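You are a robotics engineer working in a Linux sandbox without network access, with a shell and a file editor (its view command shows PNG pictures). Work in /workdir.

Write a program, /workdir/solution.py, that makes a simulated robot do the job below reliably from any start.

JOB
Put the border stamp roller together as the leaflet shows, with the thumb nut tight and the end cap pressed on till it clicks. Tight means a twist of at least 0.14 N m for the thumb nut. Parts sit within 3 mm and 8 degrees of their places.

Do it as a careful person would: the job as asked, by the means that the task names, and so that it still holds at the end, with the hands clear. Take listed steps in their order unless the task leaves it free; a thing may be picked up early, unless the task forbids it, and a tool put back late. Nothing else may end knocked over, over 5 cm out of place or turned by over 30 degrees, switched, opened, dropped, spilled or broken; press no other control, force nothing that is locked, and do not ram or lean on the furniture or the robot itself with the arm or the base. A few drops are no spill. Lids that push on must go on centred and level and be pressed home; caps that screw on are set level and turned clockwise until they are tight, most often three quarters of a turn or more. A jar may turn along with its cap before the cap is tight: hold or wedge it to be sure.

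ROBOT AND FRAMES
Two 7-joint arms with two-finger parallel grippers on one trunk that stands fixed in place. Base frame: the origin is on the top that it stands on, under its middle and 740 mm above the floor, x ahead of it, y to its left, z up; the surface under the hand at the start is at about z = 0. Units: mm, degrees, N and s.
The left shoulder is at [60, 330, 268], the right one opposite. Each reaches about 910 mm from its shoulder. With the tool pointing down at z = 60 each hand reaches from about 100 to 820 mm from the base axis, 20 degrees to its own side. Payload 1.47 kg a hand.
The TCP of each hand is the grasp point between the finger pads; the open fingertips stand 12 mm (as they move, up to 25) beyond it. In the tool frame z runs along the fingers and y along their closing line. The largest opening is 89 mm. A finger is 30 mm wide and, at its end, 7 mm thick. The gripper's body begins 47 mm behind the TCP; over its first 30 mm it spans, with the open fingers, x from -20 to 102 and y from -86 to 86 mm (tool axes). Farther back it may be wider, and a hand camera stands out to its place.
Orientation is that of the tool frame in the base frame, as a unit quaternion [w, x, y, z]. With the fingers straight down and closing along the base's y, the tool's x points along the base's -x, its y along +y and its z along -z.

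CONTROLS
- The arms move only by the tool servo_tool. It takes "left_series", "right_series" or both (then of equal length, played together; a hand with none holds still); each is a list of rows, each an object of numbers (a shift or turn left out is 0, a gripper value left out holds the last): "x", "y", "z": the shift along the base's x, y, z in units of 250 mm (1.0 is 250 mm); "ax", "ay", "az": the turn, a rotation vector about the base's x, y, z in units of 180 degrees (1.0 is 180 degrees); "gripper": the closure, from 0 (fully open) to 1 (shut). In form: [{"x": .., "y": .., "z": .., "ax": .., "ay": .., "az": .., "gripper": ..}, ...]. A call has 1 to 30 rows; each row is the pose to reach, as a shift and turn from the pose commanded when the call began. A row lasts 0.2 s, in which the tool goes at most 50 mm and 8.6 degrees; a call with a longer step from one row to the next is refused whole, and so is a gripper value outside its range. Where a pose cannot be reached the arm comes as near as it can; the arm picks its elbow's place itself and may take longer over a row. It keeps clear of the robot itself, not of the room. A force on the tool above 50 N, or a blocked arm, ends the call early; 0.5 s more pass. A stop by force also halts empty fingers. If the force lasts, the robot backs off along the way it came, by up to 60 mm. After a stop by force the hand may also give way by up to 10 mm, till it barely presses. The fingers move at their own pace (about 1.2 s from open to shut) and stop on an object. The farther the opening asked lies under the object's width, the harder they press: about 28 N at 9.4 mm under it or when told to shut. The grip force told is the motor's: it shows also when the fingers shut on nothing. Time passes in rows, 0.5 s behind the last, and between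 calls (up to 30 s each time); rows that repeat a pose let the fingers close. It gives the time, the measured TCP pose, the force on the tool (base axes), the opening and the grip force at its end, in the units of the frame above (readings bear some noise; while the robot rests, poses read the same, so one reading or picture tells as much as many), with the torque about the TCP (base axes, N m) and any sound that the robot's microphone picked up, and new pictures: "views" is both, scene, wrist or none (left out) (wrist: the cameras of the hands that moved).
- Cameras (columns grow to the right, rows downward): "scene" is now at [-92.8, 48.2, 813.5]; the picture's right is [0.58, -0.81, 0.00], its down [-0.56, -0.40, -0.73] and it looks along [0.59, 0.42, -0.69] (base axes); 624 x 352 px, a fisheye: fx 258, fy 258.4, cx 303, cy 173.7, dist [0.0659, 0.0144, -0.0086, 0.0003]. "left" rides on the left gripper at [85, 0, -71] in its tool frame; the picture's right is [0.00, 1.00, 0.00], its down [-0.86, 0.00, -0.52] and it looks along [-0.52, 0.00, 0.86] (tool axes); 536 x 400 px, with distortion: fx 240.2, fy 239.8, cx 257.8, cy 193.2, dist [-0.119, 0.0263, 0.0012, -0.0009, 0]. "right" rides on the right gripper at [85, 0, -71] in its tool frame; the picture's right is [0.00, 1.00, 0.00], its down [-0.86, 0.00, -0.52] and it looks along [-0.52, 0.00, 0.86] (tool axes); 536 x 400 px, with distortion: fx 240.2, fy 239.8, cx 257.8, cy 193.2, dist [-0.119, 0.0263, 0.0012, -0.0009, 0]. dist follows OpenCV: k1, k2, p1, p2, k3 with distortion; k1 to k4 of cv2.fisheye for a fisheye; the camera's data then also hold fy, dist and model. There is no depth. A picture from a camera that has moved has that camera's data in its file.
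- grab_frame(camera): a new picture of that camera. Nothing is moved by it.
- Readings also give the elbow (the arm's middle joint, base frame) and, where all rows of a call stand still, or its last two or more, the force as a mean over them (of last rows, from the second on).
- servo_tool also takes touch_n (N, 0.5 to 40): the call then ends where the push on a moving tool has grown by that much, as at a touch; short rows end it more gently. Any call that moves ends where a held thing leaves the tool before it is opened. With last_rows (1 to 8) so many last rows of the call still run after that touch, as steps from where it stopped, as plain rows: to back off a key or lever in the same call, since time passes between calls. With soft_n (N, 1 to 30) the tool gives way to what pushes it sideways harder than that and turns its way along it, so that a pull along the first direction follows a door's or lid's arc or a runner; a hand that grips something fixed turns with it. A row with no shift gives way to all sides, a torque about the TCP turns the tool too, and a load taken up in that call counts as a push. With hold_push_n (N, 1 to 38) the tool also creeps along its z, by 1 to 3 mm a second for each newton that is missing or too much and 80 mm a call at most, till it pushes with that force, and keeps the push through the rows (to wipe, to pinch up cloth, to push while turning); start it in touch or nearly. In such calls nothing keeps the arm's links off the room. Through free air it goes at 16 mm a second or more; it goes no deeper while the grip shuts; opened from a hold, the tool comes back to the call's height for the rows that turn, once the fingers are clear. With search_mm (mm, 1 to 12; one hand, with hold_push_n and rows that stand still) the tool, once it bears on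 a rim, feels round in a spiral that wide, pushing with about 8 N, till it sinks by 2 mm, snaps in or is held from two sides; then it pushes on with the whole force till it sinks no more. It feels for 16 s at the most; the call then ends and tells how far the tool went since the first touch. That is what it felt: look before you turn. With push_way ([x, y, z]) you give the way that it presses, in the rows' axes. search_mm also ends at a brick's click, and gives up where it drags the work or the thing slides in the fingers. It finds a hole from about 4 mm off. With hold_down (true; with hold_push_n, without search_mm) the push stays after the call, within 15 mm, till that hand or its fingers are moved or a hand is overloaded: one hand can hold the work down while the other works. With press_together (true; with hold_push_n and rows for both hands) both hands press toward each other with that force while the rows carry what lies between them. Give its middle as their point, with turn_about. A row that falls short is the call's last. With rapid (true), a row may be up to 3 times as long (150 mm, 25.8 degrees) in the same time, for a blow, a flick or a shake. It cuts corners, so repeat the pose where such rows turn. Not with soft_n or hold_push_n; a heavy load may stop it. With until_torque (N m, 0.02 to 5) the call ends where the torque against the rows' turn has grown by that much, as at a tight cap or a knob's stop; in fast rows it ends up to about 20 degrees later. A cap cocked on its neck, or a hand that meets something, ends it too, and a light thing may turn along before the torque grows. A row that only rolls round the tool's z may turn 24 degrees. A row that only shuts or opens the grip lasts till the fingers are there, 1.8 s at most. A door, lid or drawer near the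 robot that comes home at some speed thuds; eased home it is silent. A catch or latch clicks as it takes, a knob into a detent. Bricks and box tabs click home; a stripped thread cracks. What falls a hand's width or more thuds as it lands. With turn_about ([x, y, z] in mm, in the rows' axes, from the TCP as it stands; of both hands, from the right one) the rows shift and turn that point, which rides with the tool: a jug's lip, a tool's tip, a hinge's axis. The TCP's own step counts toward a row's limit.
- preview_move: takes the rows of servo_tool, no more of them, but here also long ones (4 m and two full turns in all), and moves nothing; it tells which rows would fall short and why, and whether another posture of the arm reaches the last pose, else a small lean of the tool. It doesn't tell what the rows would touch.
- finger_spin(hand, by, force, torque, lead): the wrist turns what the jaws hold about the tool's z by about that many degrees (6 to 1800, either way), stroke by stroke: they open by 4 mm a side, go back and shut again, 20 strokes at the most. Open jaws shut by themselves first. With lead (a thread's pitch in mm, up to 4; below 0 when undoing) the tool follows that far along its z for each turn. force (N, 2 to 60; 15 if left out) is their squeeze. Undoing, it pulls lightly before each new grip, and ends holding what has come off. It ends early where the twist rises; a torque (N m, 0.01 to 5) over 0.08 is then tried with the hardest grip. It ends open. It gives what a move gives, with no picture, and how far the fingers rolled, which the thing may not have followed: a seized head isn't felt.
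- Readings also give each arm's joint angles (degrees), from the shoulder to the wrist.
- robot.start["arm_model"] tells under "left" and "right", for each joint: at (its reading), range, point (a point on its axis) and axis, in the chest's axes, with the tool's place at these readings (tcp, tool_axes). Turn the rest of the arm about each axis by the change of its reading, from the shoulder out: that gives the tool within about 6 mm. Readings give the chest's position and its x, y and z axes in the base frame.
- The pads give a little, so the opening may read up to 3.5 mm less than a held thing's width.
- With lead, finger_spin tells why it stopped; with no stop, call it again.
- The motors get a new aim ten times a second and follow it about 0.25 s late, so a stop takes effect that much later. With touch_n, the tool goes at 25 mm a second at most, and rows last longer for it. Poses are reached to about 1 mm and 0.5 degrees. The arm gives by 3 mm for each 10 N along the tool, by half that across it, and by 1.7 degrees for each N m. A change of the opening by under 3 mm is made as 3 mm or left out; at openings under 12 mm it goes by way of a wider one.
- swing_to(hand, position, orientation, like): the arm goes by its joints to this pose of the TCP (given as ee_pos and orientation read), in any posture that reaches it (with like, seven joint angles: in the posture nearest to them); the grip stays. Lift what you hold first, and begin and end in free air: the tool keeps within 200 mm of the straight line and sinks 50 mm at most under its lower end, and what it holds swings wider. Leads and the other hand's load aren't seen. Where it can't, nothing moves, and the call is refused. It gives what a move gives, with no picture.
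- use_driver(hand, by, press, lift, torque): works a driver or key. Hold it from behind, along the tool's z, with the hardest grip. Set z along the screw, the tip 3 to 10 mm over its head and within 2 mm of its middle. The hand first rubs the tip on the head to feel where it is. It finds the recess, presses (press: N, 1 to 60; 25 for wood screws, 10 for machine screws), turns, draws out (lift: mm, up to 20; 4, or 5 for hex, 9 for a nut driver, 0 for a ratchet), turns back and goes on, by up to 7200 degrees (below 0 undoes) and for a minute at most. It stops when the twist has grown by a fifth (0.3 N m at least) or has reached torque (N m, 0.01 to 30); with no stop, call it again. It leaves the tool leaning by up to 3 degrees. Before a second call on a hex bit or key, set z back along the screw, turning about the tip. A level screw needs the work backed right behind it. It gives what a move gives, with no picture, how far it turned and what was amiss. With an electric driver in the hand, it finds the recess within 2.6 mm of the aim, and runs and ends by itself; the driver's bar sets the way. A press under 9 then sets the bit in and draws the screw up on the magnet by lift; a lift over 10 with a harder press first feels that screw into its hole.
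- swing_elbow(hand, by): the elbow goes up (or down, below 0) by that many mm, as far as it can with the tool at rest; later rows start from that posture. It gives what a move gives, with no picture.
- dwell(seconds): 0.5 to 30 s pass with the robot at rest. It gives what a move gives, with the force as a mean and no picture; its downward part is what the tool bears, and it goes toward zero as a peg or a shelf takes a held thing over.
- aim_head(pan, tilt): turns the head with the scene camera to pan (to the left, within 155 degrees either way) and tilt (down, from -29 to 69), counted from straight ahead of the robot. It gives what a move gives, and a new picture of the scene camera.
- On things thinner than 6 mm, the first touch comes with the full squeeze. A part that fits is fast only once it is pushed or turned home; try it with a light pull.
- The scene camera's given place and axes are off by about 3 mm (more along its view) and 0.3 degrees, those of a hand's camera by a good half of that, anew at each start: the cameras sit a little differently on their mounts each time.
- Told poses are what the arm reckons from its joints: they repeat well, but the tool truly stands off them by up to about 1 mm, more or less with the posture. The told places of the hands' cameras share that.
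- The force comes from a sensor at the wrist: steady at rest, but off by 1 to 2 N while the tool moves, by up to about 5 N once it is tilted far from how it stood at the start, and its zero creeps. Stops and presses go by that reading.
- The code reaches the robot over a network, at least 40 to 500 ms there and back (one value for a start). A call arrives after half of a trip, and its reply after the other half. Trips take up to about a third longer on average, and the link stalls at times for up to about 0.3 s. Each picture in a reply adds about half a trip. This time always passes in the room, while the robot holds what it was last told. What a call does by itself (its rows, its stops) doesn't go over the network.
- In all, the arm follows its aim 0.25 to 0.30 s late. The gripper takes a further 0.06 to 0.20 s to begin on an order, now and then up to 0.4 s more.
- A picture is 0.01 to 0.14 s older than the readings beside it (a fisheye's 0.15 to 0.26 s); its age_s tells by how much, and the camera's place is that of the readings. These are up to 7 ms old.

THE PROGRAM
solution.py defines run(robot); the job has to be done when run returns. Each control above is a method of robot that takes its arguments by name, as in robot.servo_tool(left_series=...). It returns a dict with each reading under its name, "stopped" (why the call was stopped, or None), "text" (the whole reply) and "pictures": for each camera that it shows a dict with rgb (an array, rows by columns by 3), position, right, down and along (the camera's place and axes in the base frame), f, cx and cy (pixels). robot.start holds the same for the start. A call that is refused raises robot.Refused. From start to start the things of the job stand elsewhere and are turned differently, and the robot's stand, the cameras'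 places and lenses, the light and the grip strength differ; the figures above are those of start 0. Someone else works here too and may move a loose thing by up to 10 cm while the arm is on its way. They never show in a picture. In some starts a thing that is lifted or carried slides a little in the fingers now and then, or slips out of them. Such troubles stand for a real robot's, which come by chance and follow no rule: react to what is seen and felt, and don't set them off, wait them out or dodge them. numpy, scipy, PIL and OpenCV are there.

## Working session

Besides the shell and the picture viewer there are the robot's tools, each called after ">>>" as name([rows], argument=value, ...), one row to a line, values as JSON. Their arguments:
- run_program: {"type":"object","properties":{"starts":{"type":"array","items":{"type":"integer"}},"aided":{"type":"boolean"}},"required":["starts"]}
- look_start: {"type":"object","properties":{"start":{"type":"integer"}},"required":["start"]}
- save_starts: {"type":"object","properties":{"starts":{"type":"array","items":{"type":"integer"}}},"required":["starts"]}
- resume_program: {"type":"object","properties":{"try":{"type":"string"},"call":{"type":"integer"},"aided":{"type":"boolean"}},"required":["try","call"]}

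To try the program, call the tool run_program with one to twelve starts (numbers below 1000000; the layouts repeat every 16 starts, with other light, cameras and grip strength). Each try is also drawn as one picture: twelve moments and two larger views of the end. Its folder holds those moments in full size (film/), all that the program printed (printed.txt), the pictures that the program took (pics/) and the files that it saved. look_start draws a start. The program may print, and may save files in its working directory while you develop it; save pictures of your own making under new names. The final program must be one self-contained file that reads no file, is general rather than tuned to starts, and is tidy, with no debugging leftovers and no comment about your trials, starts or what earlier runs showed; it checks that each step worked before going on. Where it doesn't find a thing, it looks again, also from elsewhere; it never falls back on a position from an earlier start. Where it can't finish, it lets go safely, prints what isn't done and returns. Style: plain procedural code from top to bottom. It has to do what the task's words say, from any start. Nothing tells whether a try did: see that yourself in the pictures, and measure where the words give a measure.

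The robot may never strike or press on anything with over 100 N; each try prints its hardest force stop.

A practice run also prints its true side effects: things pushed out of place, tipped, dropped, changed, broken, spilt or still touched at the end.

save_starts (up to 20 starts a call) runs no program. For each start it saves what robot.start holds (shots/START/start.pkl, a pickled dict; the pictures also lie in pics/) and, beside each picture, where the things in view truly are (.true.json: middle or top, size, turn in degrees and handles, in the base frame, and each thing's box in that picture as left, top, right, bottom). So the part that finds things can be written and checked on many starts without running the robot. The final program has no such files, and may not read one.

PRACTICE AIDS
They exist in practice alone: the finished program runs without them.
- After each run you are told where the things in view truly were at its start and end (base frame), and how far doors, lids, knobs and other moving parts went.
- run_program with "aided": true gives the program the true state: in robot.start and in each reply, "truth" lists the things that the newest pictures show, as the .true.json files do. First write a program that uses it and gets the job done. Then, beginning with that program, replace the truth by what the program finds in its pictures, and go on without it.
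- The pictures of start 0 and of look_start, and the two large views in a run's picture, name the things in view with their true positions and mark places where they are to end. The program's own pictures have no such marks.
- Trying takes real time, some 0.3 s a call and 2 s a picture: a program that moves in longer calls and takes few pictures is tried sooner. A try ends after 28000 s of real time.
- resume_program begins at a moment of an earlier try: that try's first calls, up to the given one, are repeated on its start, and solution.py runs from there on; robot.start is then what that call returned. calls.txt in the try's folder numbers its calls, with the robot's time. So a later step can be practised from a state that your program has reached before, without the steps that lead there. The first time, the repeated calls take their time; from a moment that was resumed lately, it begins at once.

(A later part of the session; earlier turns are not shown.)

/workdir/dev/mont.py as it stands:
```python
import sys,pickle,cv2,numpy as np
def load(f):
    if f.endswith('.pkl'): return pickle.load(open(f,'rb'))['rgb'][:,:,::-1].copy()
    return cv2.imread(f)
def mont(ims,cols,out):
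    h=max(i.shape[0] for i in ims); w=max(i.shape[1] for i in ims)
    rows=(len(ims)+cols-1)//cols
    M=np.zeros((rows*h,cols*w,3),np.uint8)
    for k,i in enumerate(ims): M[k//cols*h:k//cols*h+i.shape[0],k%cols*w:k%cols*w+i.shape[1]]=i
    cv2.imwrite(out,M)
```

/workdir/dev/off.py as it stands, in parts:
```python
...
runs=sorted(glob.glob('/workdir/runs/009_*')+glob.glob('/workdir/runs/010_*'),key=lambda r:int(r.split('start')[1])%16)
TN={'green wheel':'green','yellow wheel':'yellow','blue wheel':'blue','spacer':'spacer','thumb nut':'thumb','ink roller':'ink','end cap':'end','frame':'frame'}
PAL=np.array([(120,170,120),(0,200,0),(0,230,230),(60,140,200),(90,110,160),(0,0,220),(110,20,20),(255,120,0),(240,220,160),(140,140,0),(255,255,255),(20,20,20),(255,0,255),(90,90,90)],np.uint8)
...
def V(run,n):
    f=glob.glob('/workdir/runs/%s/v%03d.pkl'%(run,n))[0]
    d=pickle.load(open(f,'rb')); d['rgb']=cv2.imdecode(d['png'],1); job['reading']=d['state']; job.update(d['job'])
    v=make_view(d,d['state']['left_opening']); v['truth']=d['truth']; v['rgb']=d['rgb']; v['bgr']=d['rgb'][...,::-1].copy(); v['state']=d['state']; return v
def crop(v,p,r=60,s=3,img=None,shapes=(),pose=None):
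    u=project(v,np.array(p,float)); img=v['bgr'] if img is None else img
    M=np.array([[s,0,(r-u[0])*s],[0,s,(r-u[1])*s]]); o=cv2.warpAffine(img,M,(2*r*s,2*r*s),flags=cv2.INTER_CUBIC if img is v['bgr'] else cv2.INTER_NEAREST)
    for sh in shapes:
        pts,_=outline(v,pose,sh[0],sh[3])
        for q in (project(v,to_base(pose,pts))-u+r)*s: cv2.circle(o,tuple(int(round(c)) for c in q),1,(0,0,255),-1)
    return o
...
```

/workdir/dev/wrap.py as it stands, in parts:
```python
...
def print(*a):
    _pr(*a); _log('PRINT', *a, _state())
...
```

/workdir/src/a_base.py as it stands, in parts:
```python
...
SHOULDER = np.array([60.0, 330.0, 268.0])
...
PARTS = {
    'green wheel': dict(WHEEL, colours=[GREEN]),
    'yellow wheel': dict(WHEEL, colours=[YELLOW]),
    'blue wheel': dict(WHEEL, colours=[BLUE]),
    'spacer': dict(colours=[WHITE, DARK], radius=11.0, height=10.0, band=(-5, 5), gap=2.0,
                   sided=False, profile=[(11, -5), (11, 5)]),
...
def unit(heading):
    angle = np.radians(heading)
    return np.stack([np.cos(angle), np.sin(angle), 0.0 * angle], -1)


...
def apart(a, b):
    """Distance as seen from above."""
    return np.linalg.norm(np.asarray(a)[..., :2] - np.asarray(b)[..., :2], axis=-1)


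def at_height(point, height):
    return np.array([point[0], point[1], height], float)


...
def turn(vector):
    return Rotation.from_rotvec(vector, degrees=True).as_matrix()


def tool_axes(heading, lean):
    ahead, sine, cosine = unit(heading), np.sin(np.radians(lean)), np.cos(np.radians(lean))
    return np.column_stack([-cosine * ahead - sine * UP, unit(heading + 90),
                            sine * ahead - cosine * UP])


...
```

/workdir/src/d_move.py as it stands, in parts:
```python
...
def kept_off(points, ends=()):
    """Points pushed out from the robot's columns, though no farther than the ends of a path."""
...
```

```bash
cd /workdir; grep -c PAIR runs/016_*/log.txt | tr '\n' ' '; grep -h "ERR\|PRINT Set\|! " runs/016_*/log.txt | cut -c1-200
```

```text
runs/016_start17/log.txt:8 runs/016_start19/log.txt:5 runs/016_start20/log.txt:6 runs/016_start23/log.txt:7 runs/016_start25/log.txt:7 runs/016_start26/log.txt:3 runs/016_start27/log.txt:7 runs/016_start29/log.txt:1 runs/016_start30/log.txt:5 runs/016_start31/log.txt:6 runs/016_start32/log.txt:1 runs/016_start44/log.txt:6   58.3 #39 ERR RuntimeError('the jaws did not close properly on the spacer')
 106.6 #77 ! servo_tool ["left hand out of reach, approached as far as the arm can: row 9 (row 9: the arm would meet the robot's body; short by 4.0 mm and 3.0 degrees)"] [14, -20, 48, 172, 172, 33, -1
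 109.5 #77 ERR RuntimeError('the arm fell short of its aim')
 119.3 #84 ! swing_to [] [9, -33, 10, 144, 6, 68, -7]
 148.3 #102 ! servo_tool ['left hand out of reach, approached as far as the arm can: row 3 (row 3: joint 1 at its end (1 is at the shoulder); short by 30.0 mm and 0.0 degrees)'] [175, -47, -87, 124, 1
 150.9 #102 ERR RuntimeError('the arm fell short of its aim')
  94.4 #73 ! swing_to [] [42, -34, -18, 144, -11, 69, -73]
 121.1 #89 ERR ValueError('min() iterable argument is empty')
 147.2 #110 ERR ValueError('min() iterable argument is empty')
  76.5 #55 ERR RuntimeError('the spacer is no longer where it was')
  27.1 #17 PRINT Setback: the yellow wheel is not plain to see where it was expected. ([398.7 74.2 122.7] -213.83 -0.07) F[0.3 0.2 0.0] Tz0.00 w88.8 J[18, 0, 18, 136, 0, 44, 3]
 159.9 #102 ! swing_to [] [20, -32, 0, 144, 0, 68, -9]
 195.5 #121 ERR ValueError('min() iterable argument is empty')
  57.2 #38 ! servo_tool ["left hand out of reach, approached as far as the arm can: row 10 (row 10: the arm would meet the robot's body; short by 4.0 mm and 8.0 degrees)"] [111, 12, -27, 144, -94, 34,
  60.0 #38 ERR RuntimeError('the arm fell short of its aim')
  99.2 #63 ERR ValueError('min() iterable argument is empty')
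 123.5 #82   ! servo_tool ['left hand out of reach, approached as far as the arm can: row 7 (row 7: joint 1 at its end (1 is at the shoulder); short by 14.0 mm and 7.0 degrees)'] [175, -46, -90, 105, 
 126.8 #82 ERR RuntimeError('the arm fell short of its aim')
 127.9 #84   ! servo_tool ['left hand out of reach, approached as far as the arm can: row 1 (row 1: joint 1 at its end (1 is at the shoulder); short by 17.0 mm and 7.0 degrees)'] [175, -47, -89, 105, 
 128.9 #84 PRINT Setback: the arm fell short of its aim. ([343.4 -28.4 211.6] -231.72 -14.23) F[0.1 -0.2 0.3] Tz-0.02 w88.7 J[175, -47, -89, 105, 121, -71, -132]
 129.9 #86   ! servo_tool ['left hand out of reach, approached as far as the arm can: row 1 (row 1: joint 1 at its end (1 is at the shoulder); short by 16.0 mm and 7.0 degrees)'] [175, -47, -89, 105, 
 131.0 #86 PRINT Setback: the arm fell short of its aim. ([343.1 -27.6 212.4] -231.71 -13.67) F[-0.1 -0.3 0.3] Tz-0.01 w88.7 J[175, -47, -89, 105, 122, -72, -132]
 132.0 #88   ! servo_tool ['left hand out of reach, approached as far as the arm can: row 1 (row 1: joint 1 at its end (1 is at the shoulder); short by 16.0 mm and 6.0 degrees)'] [175, -48, -88, 105, 
 133.2 #88 PRINT Setback: the arm fell short of its aim. ([343.3 -26.7 213.4] -231.77 -13.57) F[0.0 0.1 0.5] Tz-0.03 w88.7 J[175, -48, -88, 105, 121, -72, -132]
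 134.3 #90   ! servo_tool ['left hand out of reach, approached as far as the arm can: row 1 (row 1: joint 1 at its end (1 is at the shoulder); short by 16.0 mm and 7.0 degrees)'] [175, -48, -88, 105, 
 135.4 #90 PRINT Setback: the arm fell short of its aim. ([343.3 -26.5 213.5] -231.77 -13.57) F[0.3 -0.3 0.2] Tz-0.03 w88.7 J[175, -48, -88, 105, 121, -72, -132]
 136.4 #92   ! servo_tool ['left hand out of reach, approached as far as the arm can: row 1 (row 1: joint 1 at its end (1 is at the shoulder); short by 16.0 mm and 7.0 degrees)'] [175, -49, -87, 105, 
 137.5 #92 PRINT Setback: the arm fell short of its aim. ([343.2 -26.6 213.5] -231.71 -13.67) F[0.1 0.1 0.3] Tz-0.03 w88.7 J[175, -49, -87, 105, 120, -73, -131]
 138.5 #94   ! servo_tool ['left hand out of reach, approached as far as the arm can: row 1 (row 1: joint 1 at its end (1 is at the shoulder); short by 15.0 mm and 6.0 degrees)'] [175, -48, -88, 104, 
 139.5 #94 PRINT Setback: the arm fell short of its aim. ([342.8 -25.9 214.6] -231.70 -13.10) F[0.0 0.1 0.1] Tz-0.02 w88.7 J[175, -48, -88, 104, 122, -73, -132]
 140.5 #96   ! servo_tool ['left hand out of reach, approached as far as the arm can: row 1 (row 1: joint 1 at its end (1 is at the shoulder); short by 16.0 mm and 7.0 degrees)'] [175, -48, -88, 104, 
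 141.6 #96 PRINT Setback: the arm fell short of its aim. ([342.9 -25.9 214.6] -231.70 -13.10) F[0.2 -0.2 0.5] Tz-0.02 w88.7 J[175, -48, -88, 104, 122, -73, -132]
 142.6 #98   ! servo_tool ['left hand out of reach, approached as far as the arm can: row 1 (row 1: joint 1 at its end (1 is at the shoulder); short by 16.0 mm and 7.0 degrees)'] [176, -48, -88, 104, 
 143.7 #98 PRINT Setback: the arm fell short of its aim. ([342.8 -26.0 214.5] -231.79 -13.21) F[0.1 -0.1 0.0] Tz-0.02 w88.7 J[176, -48, -88, 104, 121, -73, -132]
 144.7 #100   ! servo_tool ['left hand out of reach, approached as far as the arm can: row 1 (row 1: joint 1 at its end (1 is at the shoulder); short by 13.0 mm and 6.0 degrees)'] [175, -50, -86, 104,
 145.8 #100 PRINT Setback: the arm fell short of its aim. ([343.5 -24.7 217.4] -231.18 -13.05) F[0.2 0.0 0.2] Tz-0.03 w88.7 J[175, -50, -86, 104, 120, -75, -131]
 146.8 #102   ! servo_tool ['left hand out of reach, approached as far as the arm can: row 1 (row 1: joint 1 at its end (1 is at the shoulder); short by 14.0 mm and 6.0 degrees)'] [175, -50, -86, 104,
 147.8 #102 PRINT Setback: the arm fell short of its aim. ([343.0 -23.4 218.5] -231.18 -13.05) F[0.0 0.2 0.1] Tz-0.02 w88.7 J[175, -50, -86, 104, 120, -75, -131]
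 148.8 #104   ! servo_tool ['left hand out of reach, approached as far as the arm can: row 1 (row 1: joint 1 at its end (1 is at the shoulder); short by 14.0 mm and 6.0 degrees)'] [176, -50, -87, 103,
 149.9 #104 PRINT Setback: the arm fell short of its aim. ([344.1 -23.4 220.4] -230.64 -12.64) F[0.4 -0.1 0.3] Tz-0.02 w88.7 J[176, -50, -87, 103, 120, -75, -131]
 150.9 #106   ! servo_tool ['left hand out of reach, approached as far as the arm can: row 1 (row 1: joint 1 at its end (1 is at the shoulder); short by 13.0 mm and 6.0 degrees)'] [175, -48, -88, 103,
 151.9 #106 PRINT Setback: the arm fell short of its aim. ([344.2 -22.2 221.6] -230.80 -12.37) F[0.3 0.1 0.2] Tz-0.03 w88.7 J[175, -48, -88, 103, 122, -74, -133]
 153.1 #108   ! servo_tool ['left hand out of reach, approached as far as the arm can: row 1 (row 1: joint 1 at its end (1 is at the shoulder); short by 13.0 mm and 6.0 degrees)'] [175, -48, -88, 103,
 154.2 #108 PRINT Setback: the arm fell short of its aim. ([344.0 -22.3 221.6] -230.74 -12.64) F[0.3 -0.1 0.1] Tz-0.02 w88.7 J[175, -48, -88, 103, 122, -74, -132]
 155.2 #110   ! servo_tool ['left hand out of reach, approached as far as the arm can: row 1 (row 1: joint 1 at its end (1 is at the shoulder); short by 13.0 mm and 6.0 degrees)'] [175, -47, -88, 103,
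 156.2 #110 PRINT Setback: the arm fell short of its aim. ([343.6 -21.5 222.7] -230.80 -12.37) F[0.1 0.2 0.2] Tz-0.03 w88.7 J[175, -47, -88, 103, 124, -73, -133]
 157.2 #112   ! servo_tool ['left hand out of reach, approached as far as the arm can: row 1 (row 1: joint 1 at its end (1 is at the shoulder); short by 13.0 mm and 6.0 degrees)'] [175, -49, -87, 103,
 158.3 #112 PRINT Setback: the arm fell short of its aim. ([343.6 -21.6 222.8] -230.75 -12.54) F[0.0 0.2 0.3] Tz-0.03 w88.7 J[175, -49, -87, 103, 122, -75, -132]
 159.3 #114   ! servo_tool ['left hand out of reach, approached as far as the arm can: row 1 (row 1: joint 1 at its end (1 is at the shoulder); short by 12.0 mm and 6.0 degrees)'] [175, -47, -89, 102,
 160.3 #114 PRINT Setback: the arm fell short of its aim. ([343.5 -20.5 223.4] -230.72 -11.86) F[0.2 0.0 0.4] Tz-0.02 w88.7 J[175, -47, -89, 102, 124, -74, -134]
 161.3 #116   ! servo_tool ['left hand out of reach, approached as far as the arm can: row 1 (row 1: joint 1 at its end (1 is at the shoulder); short by 12.0 mm and 6.0 degrees)'] [175, -45, -90, 102,
 162.4 #116 PRINT Setback: the arm fell short of its aim. ([344.1 -20.5 224.2] -230.73 -11.91) F[0.0 0.0 0.2] Tz-0.02 w88.7 J[175, -45, -90, 102, 126, -73, -135]
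 163.4 #118   ! servo_tool ['left hand out of reach, approached as far as the arm can: row 1 (row 1: joint 1 at its end (1 is at the shoulder); short by 12.0 mm and 6.0 degrees)'] [175, -45, -90, 102,
 164.5 #118 PRINT Setback: the arm fell short of its aim. ([344.7 -19.8 226.3] -230.45 -11.91) F[0.3 0.2 0.3] Tz-0.03 w88.7 J[175, -45, -90, 102, 126, -73, -135]
 165.5 #120   ! servo_tool ['left hand out of reach, approached as far as the arm can: row 1 (row 1: joint 1 at its end (1 is at the shoulder); short by 11.0 mm and 6.0 degrees)'] [175, -47, -88, 102,
 166.5 #120 PRINT Setback: the arm fell short of its aim. ([344.0 -18.7 226.2] -230.45 -11.91) F[0.3 -0.1 0.3] Tz-0.02 w88.7 J[175, -47, -88, 102, 124, -75, -134]
 167.6 #122   ! servo_tool ['left hand out of reach, approached as far as the arm can: row 1 (row 1: joint 1 at its end (1 is at the shoulder); short by 11.0 mm and 6.0 degrees)'] [175, -46, -89, 101,
 168.6 #122 PRINT Setback: the arm fell short of its aim. ([344.2 -17.8 227.1] -229.97 -11.19) F[0.2 -0.1 0.1] Tz-0.02 w88.7 J[175, -46, -89, 101, 125, -74, -134]
 143.9 #100 ERR RuntimeError('the end cap is no longer where it was')
  69.0 #44 ! servo_tool ["left hand out of reach, approached as far as the arm can: row 8 (row 8: the arm would meet the robot's body; short by 5.0 mm and 2.0 degrees)"] [153, 48, -98, 179, 171, 32, -
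  74.8 #46   ! servo_tool ["left hand out of reach, approached as far as the arm can: row 1 (row 1: the arm would meet the robot's body; short by 10.0 mm and 1.0 degrees)"] [156, 50, -101, 180, 169, 3
  75.9 #47   ! servo_tool ["left hand out of reach, approached as far as the arm can: row 1 (row 1: the arm would meet the robot's body; short by 18.0 mm and 2.0 degrees)"] [156, 50, -101, 180, 169, 3
  78.8 #49   ! servo_tool ["left hand out of reach, approached as far as the arm can: row 1 (row 1: the arm would meet the robot's body; short by 18.0 mm and 5.0 degrees)"] [156, 50, -101, 180, 169, 3
  79.8 #49 ERR RuntimeError('the arm fell short of its aim')
  79.8 #50   ! servo_tool ["left hand out of reach, approached as far as the arm can: row 1 (row 1: the arm would meet the robot's body; short by 29.0 mm and 0.0 degrees)"] [156, 50, -101, 180, 169, 3
  80.9 #51   ! servo_tool ["left hand out of reach, approached as far as the arm can: row 1 (row 1: the arm would meet the robot's body; short by 9.0 mm and 0.0 degrees)"] [156, 50, -101, 180, 169, 31
  82.0 #52   ! servo_tool ["left hand out of reach, approached as far as the arm can: row 1 (row 1: the arm would meet the robot's body; short by 16.0 mm and 6.0 degrees)"] [156, 50, -101, 180, 169, 3
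  83.0 #52 PRINT Setback: the arm fell short of its aim. ([362.1 257.4 93.3] -193.68 -56.28) F[-0.7 0.2 0.2] Tz0.00 w88.8 J[156, 50, -101, 180, 169, 31, -114]
  83.0 #53   ! servo_tool ["left hand out of reach, approached as far as the arm can: row 1 (row 1: the arm would meet the robot's body; short by 29.0 mm and 0.0 degrees)"] [156, 50, -101, 180, 169, 3
  84.0 #54   ! servo_tool ["left hand out of reach, approached as far as the arm can: row 1 (row 1: the arm would meet the robot's body; short by 9.0 mm and 0.0 degrees)"] [156, 50, -101, 180, 169, 31
  85.1 #55   ! servo_tool ["left hand out of reach, approached as far as the arm can: row 1 (row 1: the arm would meet the robot's body; short by 16.0 mm and 6.0 degrees)"] [156, 50, -101, 180, 169, 3
  86.2 #55 PRINT Setback: the arm fell short of its aim. ([362.1 257.4 93.3] -193.68 -56.28) F[-0.7 0.3 0.3] Tz0.00 w88.8 J[156, 50, -101, 180, 169, 31, -114]
  86.2 #56   ! servo_tool ["left hand out of reach, approached as far as the arm can: row 1 (row 1: the arm would meet the robot's body; short by 29.0 mm and 0.0 degrees)"] [156, 50, -101, 180, 169, 3
  87.2 #57   ! servo_tool ["left hand out of reach, approached as far as the arm can: row 1 (row 1: the arm would meet the robot's body; short by 9.0 mm and 0.0 degrees)"] [156, 50, -101, 180, 169, 31
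  88.3 #58   ! servo_tool ["left hand out of reach, approached as far as the arm can: row 1 (row 1: the arm would meet the robot's body; short by 16.0 mm and 6.0 degrees)"] [156, 50, -101, 180, 169, 3
  89.3 #58 PRINT Setback: the arm fell short of its aim. ([362.1 257.4 93.3] -193.68 -56.28) F[-0.6 0.1 0.1] Tz0.01 w88.8 J[156, 50, -101, 180, 169, 31, -114]
  89.3 #59   ! servo_tool ["left hand out of reach, approached as far as the arm can: row 1 (row 1: the arm would meet the robot's body; short by 29.0 mm and 0.0 degrees)"] [156, 50, -101, 180, 169, 3
  90.4 #60   ! servo_tool ["left hand out of reach, approached as far as the arm can: row 1 (row 1: the arm would meet the robot's body; short by 9.0 mm and 0.0 degrees)"] [156, 50, -101, 180, 169, 31
  91.5 #61   ! servo_tool ["left hand out of reach, approached as far as the arm can: row 1 (row 1: the arm would meet the robot's body; short by 16.0 mm and 6.0 degrees)"] [156, 50, -101, 180, 169, 3
  92.5 #61 PRINT Setback: the arm fell short of its aim. ([362.1 257.4 93.3] -193.68 -56.28) F[-0.6 0.3 0.0] Tz-0.01 w88.8 J[156, 50, -101, 180, 169, 31, -114]
  92.5 #62   ! servo_tool ["left hand out of reach, approached as far as the arm can: row 1 (row 1: the arm would meet the robot's body; short by 29.0 mm and 0.0 degrees)"] [156, 50, -101, 180, 169, 3
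  93.5 #63   ! servo_tool ["left hand out of reach, approached as far as the arm can: row 1 (row 1: the arm would meet the robot's body; short by 9.0 mm and 0.0 degrees)"] [156, 50, -101, 180, 169, 31
  94.6 #64   ! servo_tool ["left hand out of reach, approached as far as the arm can: row 1 (row 1: the arm would meet the robot's body; short by 16.0 mm and 6.0 degrees)"] [156, 50, -101, 180, 169, 3
  95.7 #64 PRINT Setback: the arm fell short of its aim. ([362.1 257.4 93.3] -193.68 -56.28) F[-0.7 0.5 0.2] Tz-0.03 w88.8 J[156, 50, -101, 180, 169, 31, -114]
  95.7 #65   ! servo_tool ["left hand out of reach, approached as far as the arm can: row 1 (row 1: the arm would meet the robot's body; short by 29.0 mm and 0.0 degrees)"] [156, 50, -101, 180, 169, 3
  96.7 #66   ! servo_tool ["left hand out of reach, approached as far as the arm can: row 1 (row 1: the arm would meet the robot's body; short by 9.0 mm and 0.0 degrees)"] [156, 50, -101, 180, 169, 31
  97.8 #67   ! servo_tool ["left hand out of reach, approached as far as the arm can: row 1 (row 1: the arm would meet the robot's body; short by 16.0 mm and 6.0 degrees)"] [156, 50, -101, 180, 169, 3
  98.8 #67 PRINT Setback: the arm fell short of its aim. ([362.1 257.4 93.3] -193.68 -56.28) F[-1.0 0.4 0.2] Tz-0.02 w88.8 J[156, 50, -101, 180, 169, 31, -114]
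  98.8 #68   ! servo_tool ["left hand out of reach, approached as far as the arm can: row 1 (row 1: the arm would meet the robot's body; short by 29.0 mm and 0.0 degrees)"] [156, 50, -101, 180, 169, 3
< truncated lines 91-215 >
...w 1: the arm would meet the robot's body; short by 20.0 mm and 4.0 degrees)"] [49, -70, -112, 180, -159,
 195.2 #141 PRINT Setback: the arm fell short of its aim. ([350.9 248.2 82.5] -201.29 -52.03) F[0.2 -0.2 0.2] Tz0.02 w88.9 J[49, -70, -112, 180, -159, 30, 60]
 195.2 #142   ! servo_tool ["left hand out of reach, approached as far as the arm can: row 1 (row 1: the arm would meet the robot's body; short by 20.0 mm and 0.0 degrees)"] [49, -70, -112, 180, -159,
 196.2 #143   ! servo_tool ["left hand out of reach, approached as far as the arm can: row 1 (row 1: the arm would meet the robot's body; short by 20.0 mm and 0.0 degrees)"] [49, -70, -112, 180, -159,
 197.2 #144   ! servo_tool ["left hand out of reach, approached as far as the arm can: row 1 (row 1: the arm would meet the robot's body; short by 20.0 mm and 4.0 degrees)"] [49, -70, -112, 180, -159,
 198.2 #144 PRINT Setback: the arm fell short of its aim. ([350.9 248.2 82.5] -201.29 -52.03) F[0.3 -0.2 0.1] Tz0.01 w88.9 J[49, -70, -112, 180, -159, 30, 60]
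 198.2 #145   ! servo_tool ["left hand out of reach, approached as far as the arm can: row 1 (row 1: the arm would meet the robot's body; short by 20.0 mm and 0.0 degrees)"] [49, -70, -112, 180, -159,
 199.2 #146   ! servo_tool ["left hand out of reach, approached as far as the arm can: row 1 (row 1: the arm would meet the robot's body; short by 20.0 mm and 0.0 degrees)"] [49, -70, -112, 180, -159,
 200.2 #147   ! servo_tool ["left hand out of reach, approached as far as the arm can: row 1 (row 1: the arm would meet the robot's body; short by 20.0 mm and 4.0 degrees)"] [49, -70, -112, 180, -159,
 201.2 #147 PRINT Setback: the arm fell short of its aim. ([350.9 248.2 82.5] -201.29 -52.03) F[0.3 -0.2 0.1] Tz0.01 w88.9 J[49, -70, -112, 180, -159, 30, 60]
 201.2 #148   ! servo_tool ["left hand out of reach, approached as far as the arm can: row 1 (row 1: the arm would meet the robot's body; short by 20.0 mm and 0.0 degrees)"] [49, -70, -112, 180, -159,
 202.2 #149   ! servo_tool ["left hand out of reach, approached as far as the arm can: row 1 (row 1: the arm would meet the robot's body; short by 20.0 mm and 0.0 degrees)"] [49, -70, -112, 180, -159,
 203.2 #150   ! servo_tool ["left hand out of reach, approached as far as the arm can: row 1 (row 1: the arm would meet the robot's body; short by 20.0 mm and 4.0 degrees)"] [49, -70, -112, 180, -159,
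 204.2 #150 PRINT Setback: the arm fell short of its aim. ([350.9 248.2 82.5] -201.29 -52.03) F[0.2 -0.3 0.1] Tz0.03 w88.9 J[49, -70, -112, 180, -159, 30, 60]
 113.9 #84 ! servo_tool ["left hand out of reach, approached as far as the arm can: row 9 (row 9: the arm would meet the robot's body; short by 21.0 mm and 4.0 degrees)"] [78, 9, 12, 138, -92, 47, 138
 116.4 #84 ERR RuntimeError('the arm fell short of its aim')
 148.1 #107 ERR ValueError('min() iterable argument is empty')
  59.5 #44 ! servo_tool ["left hand out of reach, approached as far as the arm can: row 7 (row 7: the arm would meet the robot's body; short by 6.0 mm and 2.0 degrees)"] [144, 49, -97, 179, 158, 29, -
  63.4 #44 ERR RuntimeError('the arm fell short of its aim')
  64.6 #46   ! servo_tool ["left hand out of reach, approached as far as the arm can: row 1 (row 1: the arm would meet the robot's body; short by 24.0 mm and 0.0 degrees)"] [144, 49, -97, 179, 158, 29
  65.4 #47   ! servo_tool ["left hand out of reach, approached as far as the arm can: row 1 (row 1: the arm would meet the robot's body; short by 19.0 mm and 0.0 degrees)"] [144, 49, -97, 179, 158, 29
  68.1 #49   ! servo_tool ["left hand out of reach, approached as far as the arm can: row 1 (row 1: the arm would meet the robot's body; short by 18.0 mm and 0.0 degrees)"] [175, 30, -164, 174, 172, 1
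  70.1 #49 PRINT Setback: the arm fell short of its aim. ([357.4 308.7 93.9] -184.46 -48.21) F[0.1 0.0 0.2] Tz-0.01 w88.8 J[175, 30, -164, 174, 172, 13, -163]
  70.1 #50   ! servo_tool ["left hand out of reach, approached as far as the arm can: row 1 (row 1: the arm would meet the robot's body; short by 28.0 mm and 0.0 degrees)"] [175, 30, -164, 174, 172, 1
  70.9 #51   ! servo_tool ["left hand out of reach, approached as far as the arm can: row 1 (row 1: the arm would meet the robot's body; short by 8.0 mm and 0.0 degrees)"] [175, 30, -164, 174, 172, 13
  71.8 #52   ! servo_tool ['left hand out of reach, approached as far as the arm can: row 2 (row 2: joint 1 at its end (1 is at the shoulder); short by 19.0 mm and 6.0 degrees)'] [176, 34, -148, 172, 
  73.1 #52 PRINT Setback: the arm fell short of its aim. ([355.1 308.8 114.6] -184.49 -41.26) F[0.3 0.0 0.2] Tz0.00 w88.8 J[176, 34, -148, 172, 138, 2, -114]
  73.1 #53   ! servo_tool ["left hand out of reach, approached as far as the arm can: row 1 (row 1: the arm would meet the robot's body; short by 4.0 mm and 0.0 degrees)"] [176, 36, -145, 174, 130, 3,
  73.9 #54   ! servo_tool ['left hand out of reach, approached as far as the arm can: row 1 (row 1: joint 1 at its end (1 is at the shoulder); short by 21.0 mm and 7.0 degrees)'] [175, 36, -145, 174, 
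  74.8 #54 PRINT Setback: the arm fell short of its aim. ([355.4 308.9 118.1] -184.49 -41.26) F[-0.1 -0.1 0.3] Tz0.00 w88.8 J[175, 36, -145, 174, 130, 3, -102]
  74.8 #55   ! servo_tool ["left hand out of reach, approached as far as the arm can: row 1 (row 1: the arm would meet the robot's body; short by 3.0 mm and 0.0 degrees)"] [176, 36, -144, 175, 128, 3,
  75.6 #56   ! servo_tool ['left hand out of reach, approached as far as the arm can: row 1 (row 1: joint 1 at its end (1 is at the shoulder); short by 20.0 mm and 7.0 degrees)'] [175, 36, -144, 175, 
  76.4 #56 PRINT Setback: the arm fell short of its aim. ([355.4 308.7 119.0] -184.49 -41.26) F[-0.1 -0.2 0.1] Tz0.02 w88.8 J[175, 36, -144, 175, 128, 3, -99]
  76.4 #57   ! servo_tool ["left hand out of reach, approached as far as the arm can: row 1 (row 1: the arm would meet the robot's body; short by 3.0 mm and 0.0 degrees)"] [175, 36, -144, 175, 128, 3,
  77.2 #58   ! servo_tool ['left hand out of reach, approached as far as the arm can: row 1 (row 1: joint 1 at its end (1 is at the shoulder); short by 20.0 mm and 7.0 degrees)'] [175, 36, -144, 175, 
  78.1 #58 PRINT Setback: the arm fell short of its aim. ([355.4 308.7 119.0] -184.49 -41.26) F[-0.1 0.0 0.1] Tz-0.01 w88.8 J[175, 36, -144, 175, 128, 3, -99]
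  78.1 #59   ! servo_tool ["left hand out of reach, approached as far as the arm can: row 1 (row 1: the arm would meet the robot's body; short by 3.0 mm and 0.0 degrees)"] [175, 36, -144, 175, 128, 3,
  78.9 #60   ! servo_tool ['left hand out of reach, approached as far as the arm can: row 1 (row 1: joint 1 at its end (1 is at the shoulder); short by 20.0 mm and 7.0 degrees)'] [175, 36, -144, 175, 
  79.8 #60 PRINT Setback: the arm fell short of its aim. ([355.4 308.7 119.0] -184.49 -41.26) F[0.0 -0.1 0.1] Tz0.01 w88.8 J[175, 36, -144, 175, 128, 3, -99]
  79.8 #61   ! servo_tool ["left hand out of reach, approached as far as the arm can: row 1 (row 1: the arm would meet the robot's body; short by 3.0 mm and 0.0 degrees)"] [175, 36, -144, 175, 128, 3,
  80.6 #62   ! servo_tool ['left hand out of reach, approached as far as the arm can: row 1 (row 1: joint 1 at its end (1 is at the shoulder); short by 20.0 mm and 7.0 degrees)'] [175, 36, -144, 175, 
  81.5 #62 PRINT Setback: the arm fell short of its aim. ([355.4 308.7 119.0] -184.49 -41.26) F[0.0 0.0 0.0] Tz0.00 w88.8 J[175, 36, -144, 175, 128, 3, -99]
  81.5 #63   ! servo_tool ["left hand out of reach, approached as far as the arm can: row 1 (row 1: the arm would meet the robot's body; short by 3.0 mm and 0.0 degrees)"] [175, 36, -144, 175, 128, 3,
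  82.3 #64   ! servo_tool ['left hand out of reach, approached as far as the arm can: row 1 (row 1: joint 1 at its end (1 is at the shoulder); short by 20.0 mm and 7.0 degrees)'] [175, 36, -144, 175, 
  83.1 #64 PRINT Setback: the arm fell short of its aim. ([355.4 308.7 119.0] -184.49 -41.26) F[0.2 0.1 -0.1] Tz-0.01 w88.8 J[175, 36, -144, 175, 128, 3, -99]
  83.1 #65   ! servo_tool ["left hand out of reach, approached as far as the arm can: row 1 (row 1: the arm would meet the robot's body; short by 3.0 mm and 0.0 degrees)"] [175, 36, -144, 175, 128, 3,
  83.9 #66   ! servo_tool ['left hand out of reach, approached as far as the arm can: row 1 (row 1: joint 1 at its end (1 is at the shoulder); short by 20.0 mm and 7.0 degrees)'] [175, 36, -144, 175, 
  84.8 #66 PRINT Setback: the arm fell short of its aim. ([355.4 308.7 119.0] -184.49 -41.26) F[0.1 -0.2 0.2] Tz0.01 w88.8 J[175, 36, -144, 175, 128, 3, -99]
  84.8 #67   ! servo_tool ["left hand out of reach, approached as far as the arm can: row 1 (row 1: the arm would meet the robot's body; short by 3.0 mm and 0.0 degrees)"] [175, 36, -144, 175, 128, 3,
  85.6 #68   ! servo_tool ['left hand out of reach, approached as far as the arm can: row 1 (row 1: joint 1 at its end (1 is at the shoulder); short by 20.0 mm and 7.0 degrees)'] [175, 36, -144, 175, 
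  86.5 #68 PRINT Setback: the arm fell short of its aim. ([355.4 308.7 119.0] -184.49 -41.26) F[0.0 -0.1 0.2] Tz0.01 w88.8 J[175, 36, -144, 175, 128, 3, -99]
  86.5 #69   ! servo_tool ["left hand out of reach, approached as far as the arm can: row 1 (row 1: the arm would meet the robot's body; short by 3.0 mm and 0.0 degrees)"] [175, 36, -144, 175, 128, 3,
  87.3 #70   ! servo_tool ['left hand out of reach, approached as far as the arm can: row 1 (row 1: joint 1 at its end (1 is at the shoulder); short by 20.0 mm and 7.0 degrees)'] [175, 36, -144, 175, 
  88.2 #70 PRINT Setback: the arm fell short of its aim. ([355.4 308.7 119.0] -184.49 -41.26) F[-0.1 0.0 0.1] Tz0.00 w88.8 J[175, 36, -144, 175, 128, 3, -99]
  88.2 #71   ! servo_tool ["left hand out of reach, approached as far as the arm can: row 1 (row 1: the arm would meet the robot's body; short by 3.0 mm and 0.0 degrees)"] [175, 36, -144, 175, 128, 3,
  89.0 #72   ! servo_tool ['left hand out of reach, approached as far as the arm can: row 1 (row 1: joint 1 at its end (1 is at the shoulder); short by 20.0 mm and 7.0 degrees)'] [175, 36, -144, 175, 
  89.8 #72 PRINT Setback: the arm fell short of its aim. ([355.4 308.7 119.0] -184.49 -41.26) F[-0.1 0.0 0.2] Tz0.00 w88.8 J[175, 36, -144, 175, 128, 3, -99]
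  89.8 #73   ! servo_tool ["left hand out of reach, approached as far as the arm can: row 1 (row 1: the arm would meet the robot's body; short by 3.0 mm and 0.0 degrees)"] [175, 36, -144, 175, 128, 3,
  90.6 #74   ! servo_tool ['left hand out of reach, approached as far as the arm can: row 1 (row 1: joint 1 at its end (1 is at the shoulder); short by 20.0 mm and 7.0 degrees)'] [175, 36, -144, 175, 
  91.5 #74 PRINT Setback: the arm fell short of its aim. ([355.4 308.7 119.0] -184.49 -41.26) F[0.0 0.0 0.0] Tz0.00 w88.8 J[175, 36, -144, 175, 128, 3, -99]
  91.5 #75   ! servo_tool ["left hand out of reach, approached as far as the arm can: row 1 (row 1: the arm would meet the robot's body; short by 3.0 mm and 0.0 degrees)"] [175, 36, -144, 175, 128, 3,
  92.3 #76   ! servo_tool ['left hand out of reach, approached as far as the arm can: row 1 (row 1: joint 1 at its end (1 is at the shoulder); short by 20.0 mm and 7.0 degrees)'] [175, 36, -144, 175, 
  93.2 #76 PRINT Setback: the arm fell short of its aim. ([355.4 308.7 119.0] -184.49 -41.26) F[-0.1 -0.1 0.0] Tz0.01 w88.8 J[175, 36, -144, 175, 128, 3, -99]
  93.2 #77   ! servo_tool ["left hand out of reach, approached as far as the arm can: row 1 (row 1: the arm would meet the robot's body; short by 3.0 mm and 0.0 degrees)"] [175, 36, -144, 175, 128, 3,
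  94.0 #78   ! servo_tool ['left hand out of reach, approached as far as the arm can: row 1 (row 1: joint 1 at its end (1 is at the shoulder); short by 20.0 mm and 7.0 degrees)'] [175, 36, -144, 175, 
  94.9 #78 PRINT Setback: the arm fell short of its aim. ([355.4 308.7 119.0] -184.49 -41.26) F[-0.2 -0.2 0.1] Tz0.02 w88.8 J[175, 36, -144, 175, 128, 3, -99]
  94.9 #79   ! servo_tool ["left hand out of reach, approached as far as the arm can: row 1 (row 1: the arm would meet the robot's body; short by 3.0 mm and 0.0 degrees)"] [175, 36, -144, 175, 128, 3,
  95.7 #80   ! servo_tool ['left hand out of reach, approached as far as the arm can: row 1 (row 1: joint 1 at its end (1 is at the shoulder); short by 20.0 mm and 7.0 degrees)'] [175, 36, -144, 175, 
  96.5 #80 PRINT Setback: the arm fell short of its aim. ([355.4 308.7 119.0] -184.49 -41.26) F[-0.2 -0.1 -0.1] Tz0.01 w88.8 J[175, 36, -144, 175, 128, 3, -99]
  96.5 #81   ! servo_tool ["left hand out of reach, approached as far as the arm can: row 1 (row 1: the arm would meet the robot's body; short by 3.0 mm and 0.0 degrees)"] [175, 36, -144, 175, 128, 3,
  97.3 #82   ! servo_tool ['left hand out of reach, approached as far as the arm can: row 1 (row 1: joint 1 at its end (1 is at the shoulder); short by 20.0 mm and 7.0 degrees)'] [175, 36, -144, 175, 
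  98.2 #82 PRINT Setback: the arm fell short of its aim. ([355.4 308.7 119.0] -184.49 -41.26) F[0.0 -0.2 0.1] Tz0.02 w88.8 J[175, 36, -144, 175, 128, 3, -99]
  98.2 #83   ! servo_tool ["left hand out of reach, approached as far as the arm can: row 1 (row 1: the arm would meet the robot's body; short by 3.0 mm and 0.0 degrees)"] [175, 36, -144, 175, 128, 3,
  99.0 #84   ! servo_tool ['left hand out of reach, approached as far as the arm can: row 1 (row 1: joint 1 at its end (1 is at the shoulder); short by 20.0 mm and 7.0 degrees)'] [175, 36, -144, 175, 
  99.9 #84 PRINT Setback: the arm fell short of its aim. ([355.4 308.7 119.0] -184.49 -41.26) F[-0.1 -0.2 0.3] Tz0.02 w88.8 J[175, 36, -144, 175, 128, 3, -99]
  99.9 #85   ! servo_tool ["left hand out of reach, approached as far as the arm can: row 1 (row 1: the arm would meet the robot's body; short by 3.0 mm and 0.0 degrees)"] [175, 36, -144, 175, 128, 3,
 100.7 #86   ! servo_tool ['left hand out of reach, approached as far as the arm can: row 1 (row 1: joint 1 at its end (1 is at the shoulder); short by 20.0 mm and 7.0 degrees)'] [175, 36, -144, 175, 
 101.6 #86 PRINT Setback: the arm fell short of its aim. ([355.4 308.7 119.0] -184.49 -41.26) F[-0.1 -0.2 0.2] Tz0.02 w88.8 J[175, 36, -144, 175, 128, 3, -99]
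 101.6 #87   ! servo_tool ["left hand out of reach, approached as far as the arm can: row 1 (row 1: the arm would meet the robot's body; short by 3.0 mm and 0.0 degrees)"] [175, 36, -144, 175, 128, 3,
 102.4 #88   ! servo_tool ['left hand out of reach, approached as far as the arm can: row 1 (row 1: joint 1 at its end (1 is at the shoulder); short by 20.0 mm and 7.0 degrees)'] [175, 36, -144, 175, 
 103.2 #88 PRINT Setback: the arm fell short of its aim. ([355.4 308.7 119.0] -184.49 -41.26) F[0.0 -0.2 0.1] Tz0.02 w88.8 J[175, 36, -144, 175, 128, 3, -99]
  51.9 #33 ERR RuntimeError('the spacer is no longer where it was')
  66.0 #44 ERR RuntimeError('the spacer is no longer where it was')
```

```bash
cd /workdir/dev && cat > ik.py <<'E'
exec(open('/workdir/dev/off.py').read())
m=pickle.load(open(glob.glob('/workdir/shots/*/start.pkl')[0],'rb'))['arm_model']['left']
def fk(q):
    R=np.eye(3); t=np.zeros(3); P=[]
    for a,p,ax,qq in zip(m['at'],m['point'],m['axis'],q):
        P.append(R@np.array(p)+t+[0,0,268]); r=turn(np.array(ax)*(qq-a)); t=t+R@(np.array(p)-r@np.array(p)); R=R@r
    return R@np.array(m['tcp'])+t+[0,0,268], R@np.array(m['tool_axes']).T, np.array(P)
def ik(p,A,q):
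    def e(x):
        a,b,_=fk(x); return np.concatenate([a-p,3*Rotation.from_matrix(b@A.T).as_rotvec(degrees=True),[0.3*x[2]]])
    r=least_squares(e,q); return r.x,np.abs(r.fun[:6]).max()
if __name__=='__main__':
  print(fk([4,-22,-2,174,28,44,-145])[0])
  for reach in (260,380):
    for lean in (-58,32):
        o=[]
        for tw in (0,60,90,120,140,160,175):
            p=at_height(SHOULDER+reach*unit(0),40); q=np.array([0,0,0,140,0,40,tw*1.0])
            for l in np.linspace(0,lean,6): q,err=ik(p,tool_axes(180+tw,l),q)
            o.append('tw%d:%s%s'%(tw,np.delete(q,2).round().astype(int).tolist(),'!' if err>1 else ''))
        print(reach,lean,' '.join(o))
E
python3 ik.py; grep -l preview e*.py lib*.py
```

```text
[242.84 265.32  42.28]
260 -58 tw0:[0, 71, 176, 0, -125, 0] tw60:[41, 4, 165, -73, 61, 168] tw90:[35, 14, 149, -48, 68, 165] tw120:[25, 22, 135, -30, 77, 167] tw140:[17, 27, 127, -19, 83, 170] tw160:[9, 29, 122, -9, 86, 175] tw175:[2, 30, 120, -2, 87, 179]
260 32 tw0:[0, 8, 143, 0, 61, 0] tw60:[-16, 2, 152, 27, 54, 23] tw90:[-19, -6, 162, 45, 45, 33] tw120:[-15, -15, 172, 68, 33, 43] tw140:[-5, -19, 176, 93, 22, 47] tw160:[5, -18, 173, 131, 11, 35] tw175:[-10, 1, 190, -12, -43, 176]
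380 -58 tw0:[0, 45, 167, 0, -90, 0] tw60:[26, 16, 147, -83, 59, 160] tw90:[26, 26, 129, -54, 71, 157] tw120:[20, 36, 110, -33, 85, 159] tw140:[14, 42, 98, -22, 94, 164] tw160:[7, 47, 90, -11, 100, 171] tw175:[2, 48, 87, -3, 102, 178]
380 32 tw0:[0, 25, 116, 0, 70, 0] tw60:[-12, 18, 128, 27, 59, 28] tw90:[-14, 12, 140, 45, 47, 39] tw120:[-9, 5, 150, 70, 32, 48] tw140:[-3, 3, 153, 93, 21, 49] tw160:[4, 4, 151, 125, 10, 41] tw175:[3, 6, 146, 163, 4, 15]
```

```bash
cd /workdir/dev && cat >> off.py <<'E'
import re,os
def pairs(pat='01[36]_*'):
    out=[]
    for r in sorted(glob.glob('/workdir/runs/'+pat)):
        st={}
        for f in sorted(glob.glob(r+'/v*.pkl')):
            d=pickle.load(open(f,'rb')); st[int(f[-7:-4])]=(np.array(d['state']['left_ee_pos']),np.array(d['right']),d['truth'],d['job'])
        for n in st:
            if n+1 not in st: continue
            (p,a,_,j),(q,b,tr,_)=st[n],st[n+1]
            if not(40<apart(p,q)<80 and a@b>0.999 and q[2]<175 and j['mount'].any() and not j['held']): continue
            c=[(apart(t['centre'],q),nm,t) for t in tr for nm in PARTS if TN[nm] in t['name']]
            if c and min(c,key=lambda e:e[0])[0]<(95 if apart(kept_off(q*1.0+0),SHOULDER)<240 or apart(q,(0,0))<195 else 15):
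                _,nm,t=min(c,key=lambda e:e[0]); out.append((os.path.basename(r),n,nm,t))
    return out
E
cat > t5.py <<'E'
exec(open('/workdir/dev/off.py').read())
P=pairs(); pickle.dump(P,open('pairs.pkl','wb'))
ims=[]
for i,(r,n,nm,t) in enumerate(P):
    if nm!=sys.argv[1] and not(sys.argv[1]=='x' and (nm=='thumb nut' or nm=='end cap' and (t['tilt']>5 or t['centre'][2]>12))): continue
    im=np.hstack([crop(V(r,k),t['centre'],25,2) for k in (n,n+1)]); cv2.putText(im,'%d t%d'%(i,t['tilt']),(2,12),0,0.4,(0,0,255),1); ims.append(im)
print(len(P),len(ims)); mont(ims,7,'/tmp/m%s.png'%sys.argv[1])
E
python3 t5.py spacer; python3 t5.py x; python3 -c "
import cv2,numpy as np
cv2.imwrite('/tmp/m.png',np.vstack([cv2.imread('/tmp/mspacer.png'),cv2.imread('/tmp/mx.png')]))"
```

```text
92 46
92 22
```

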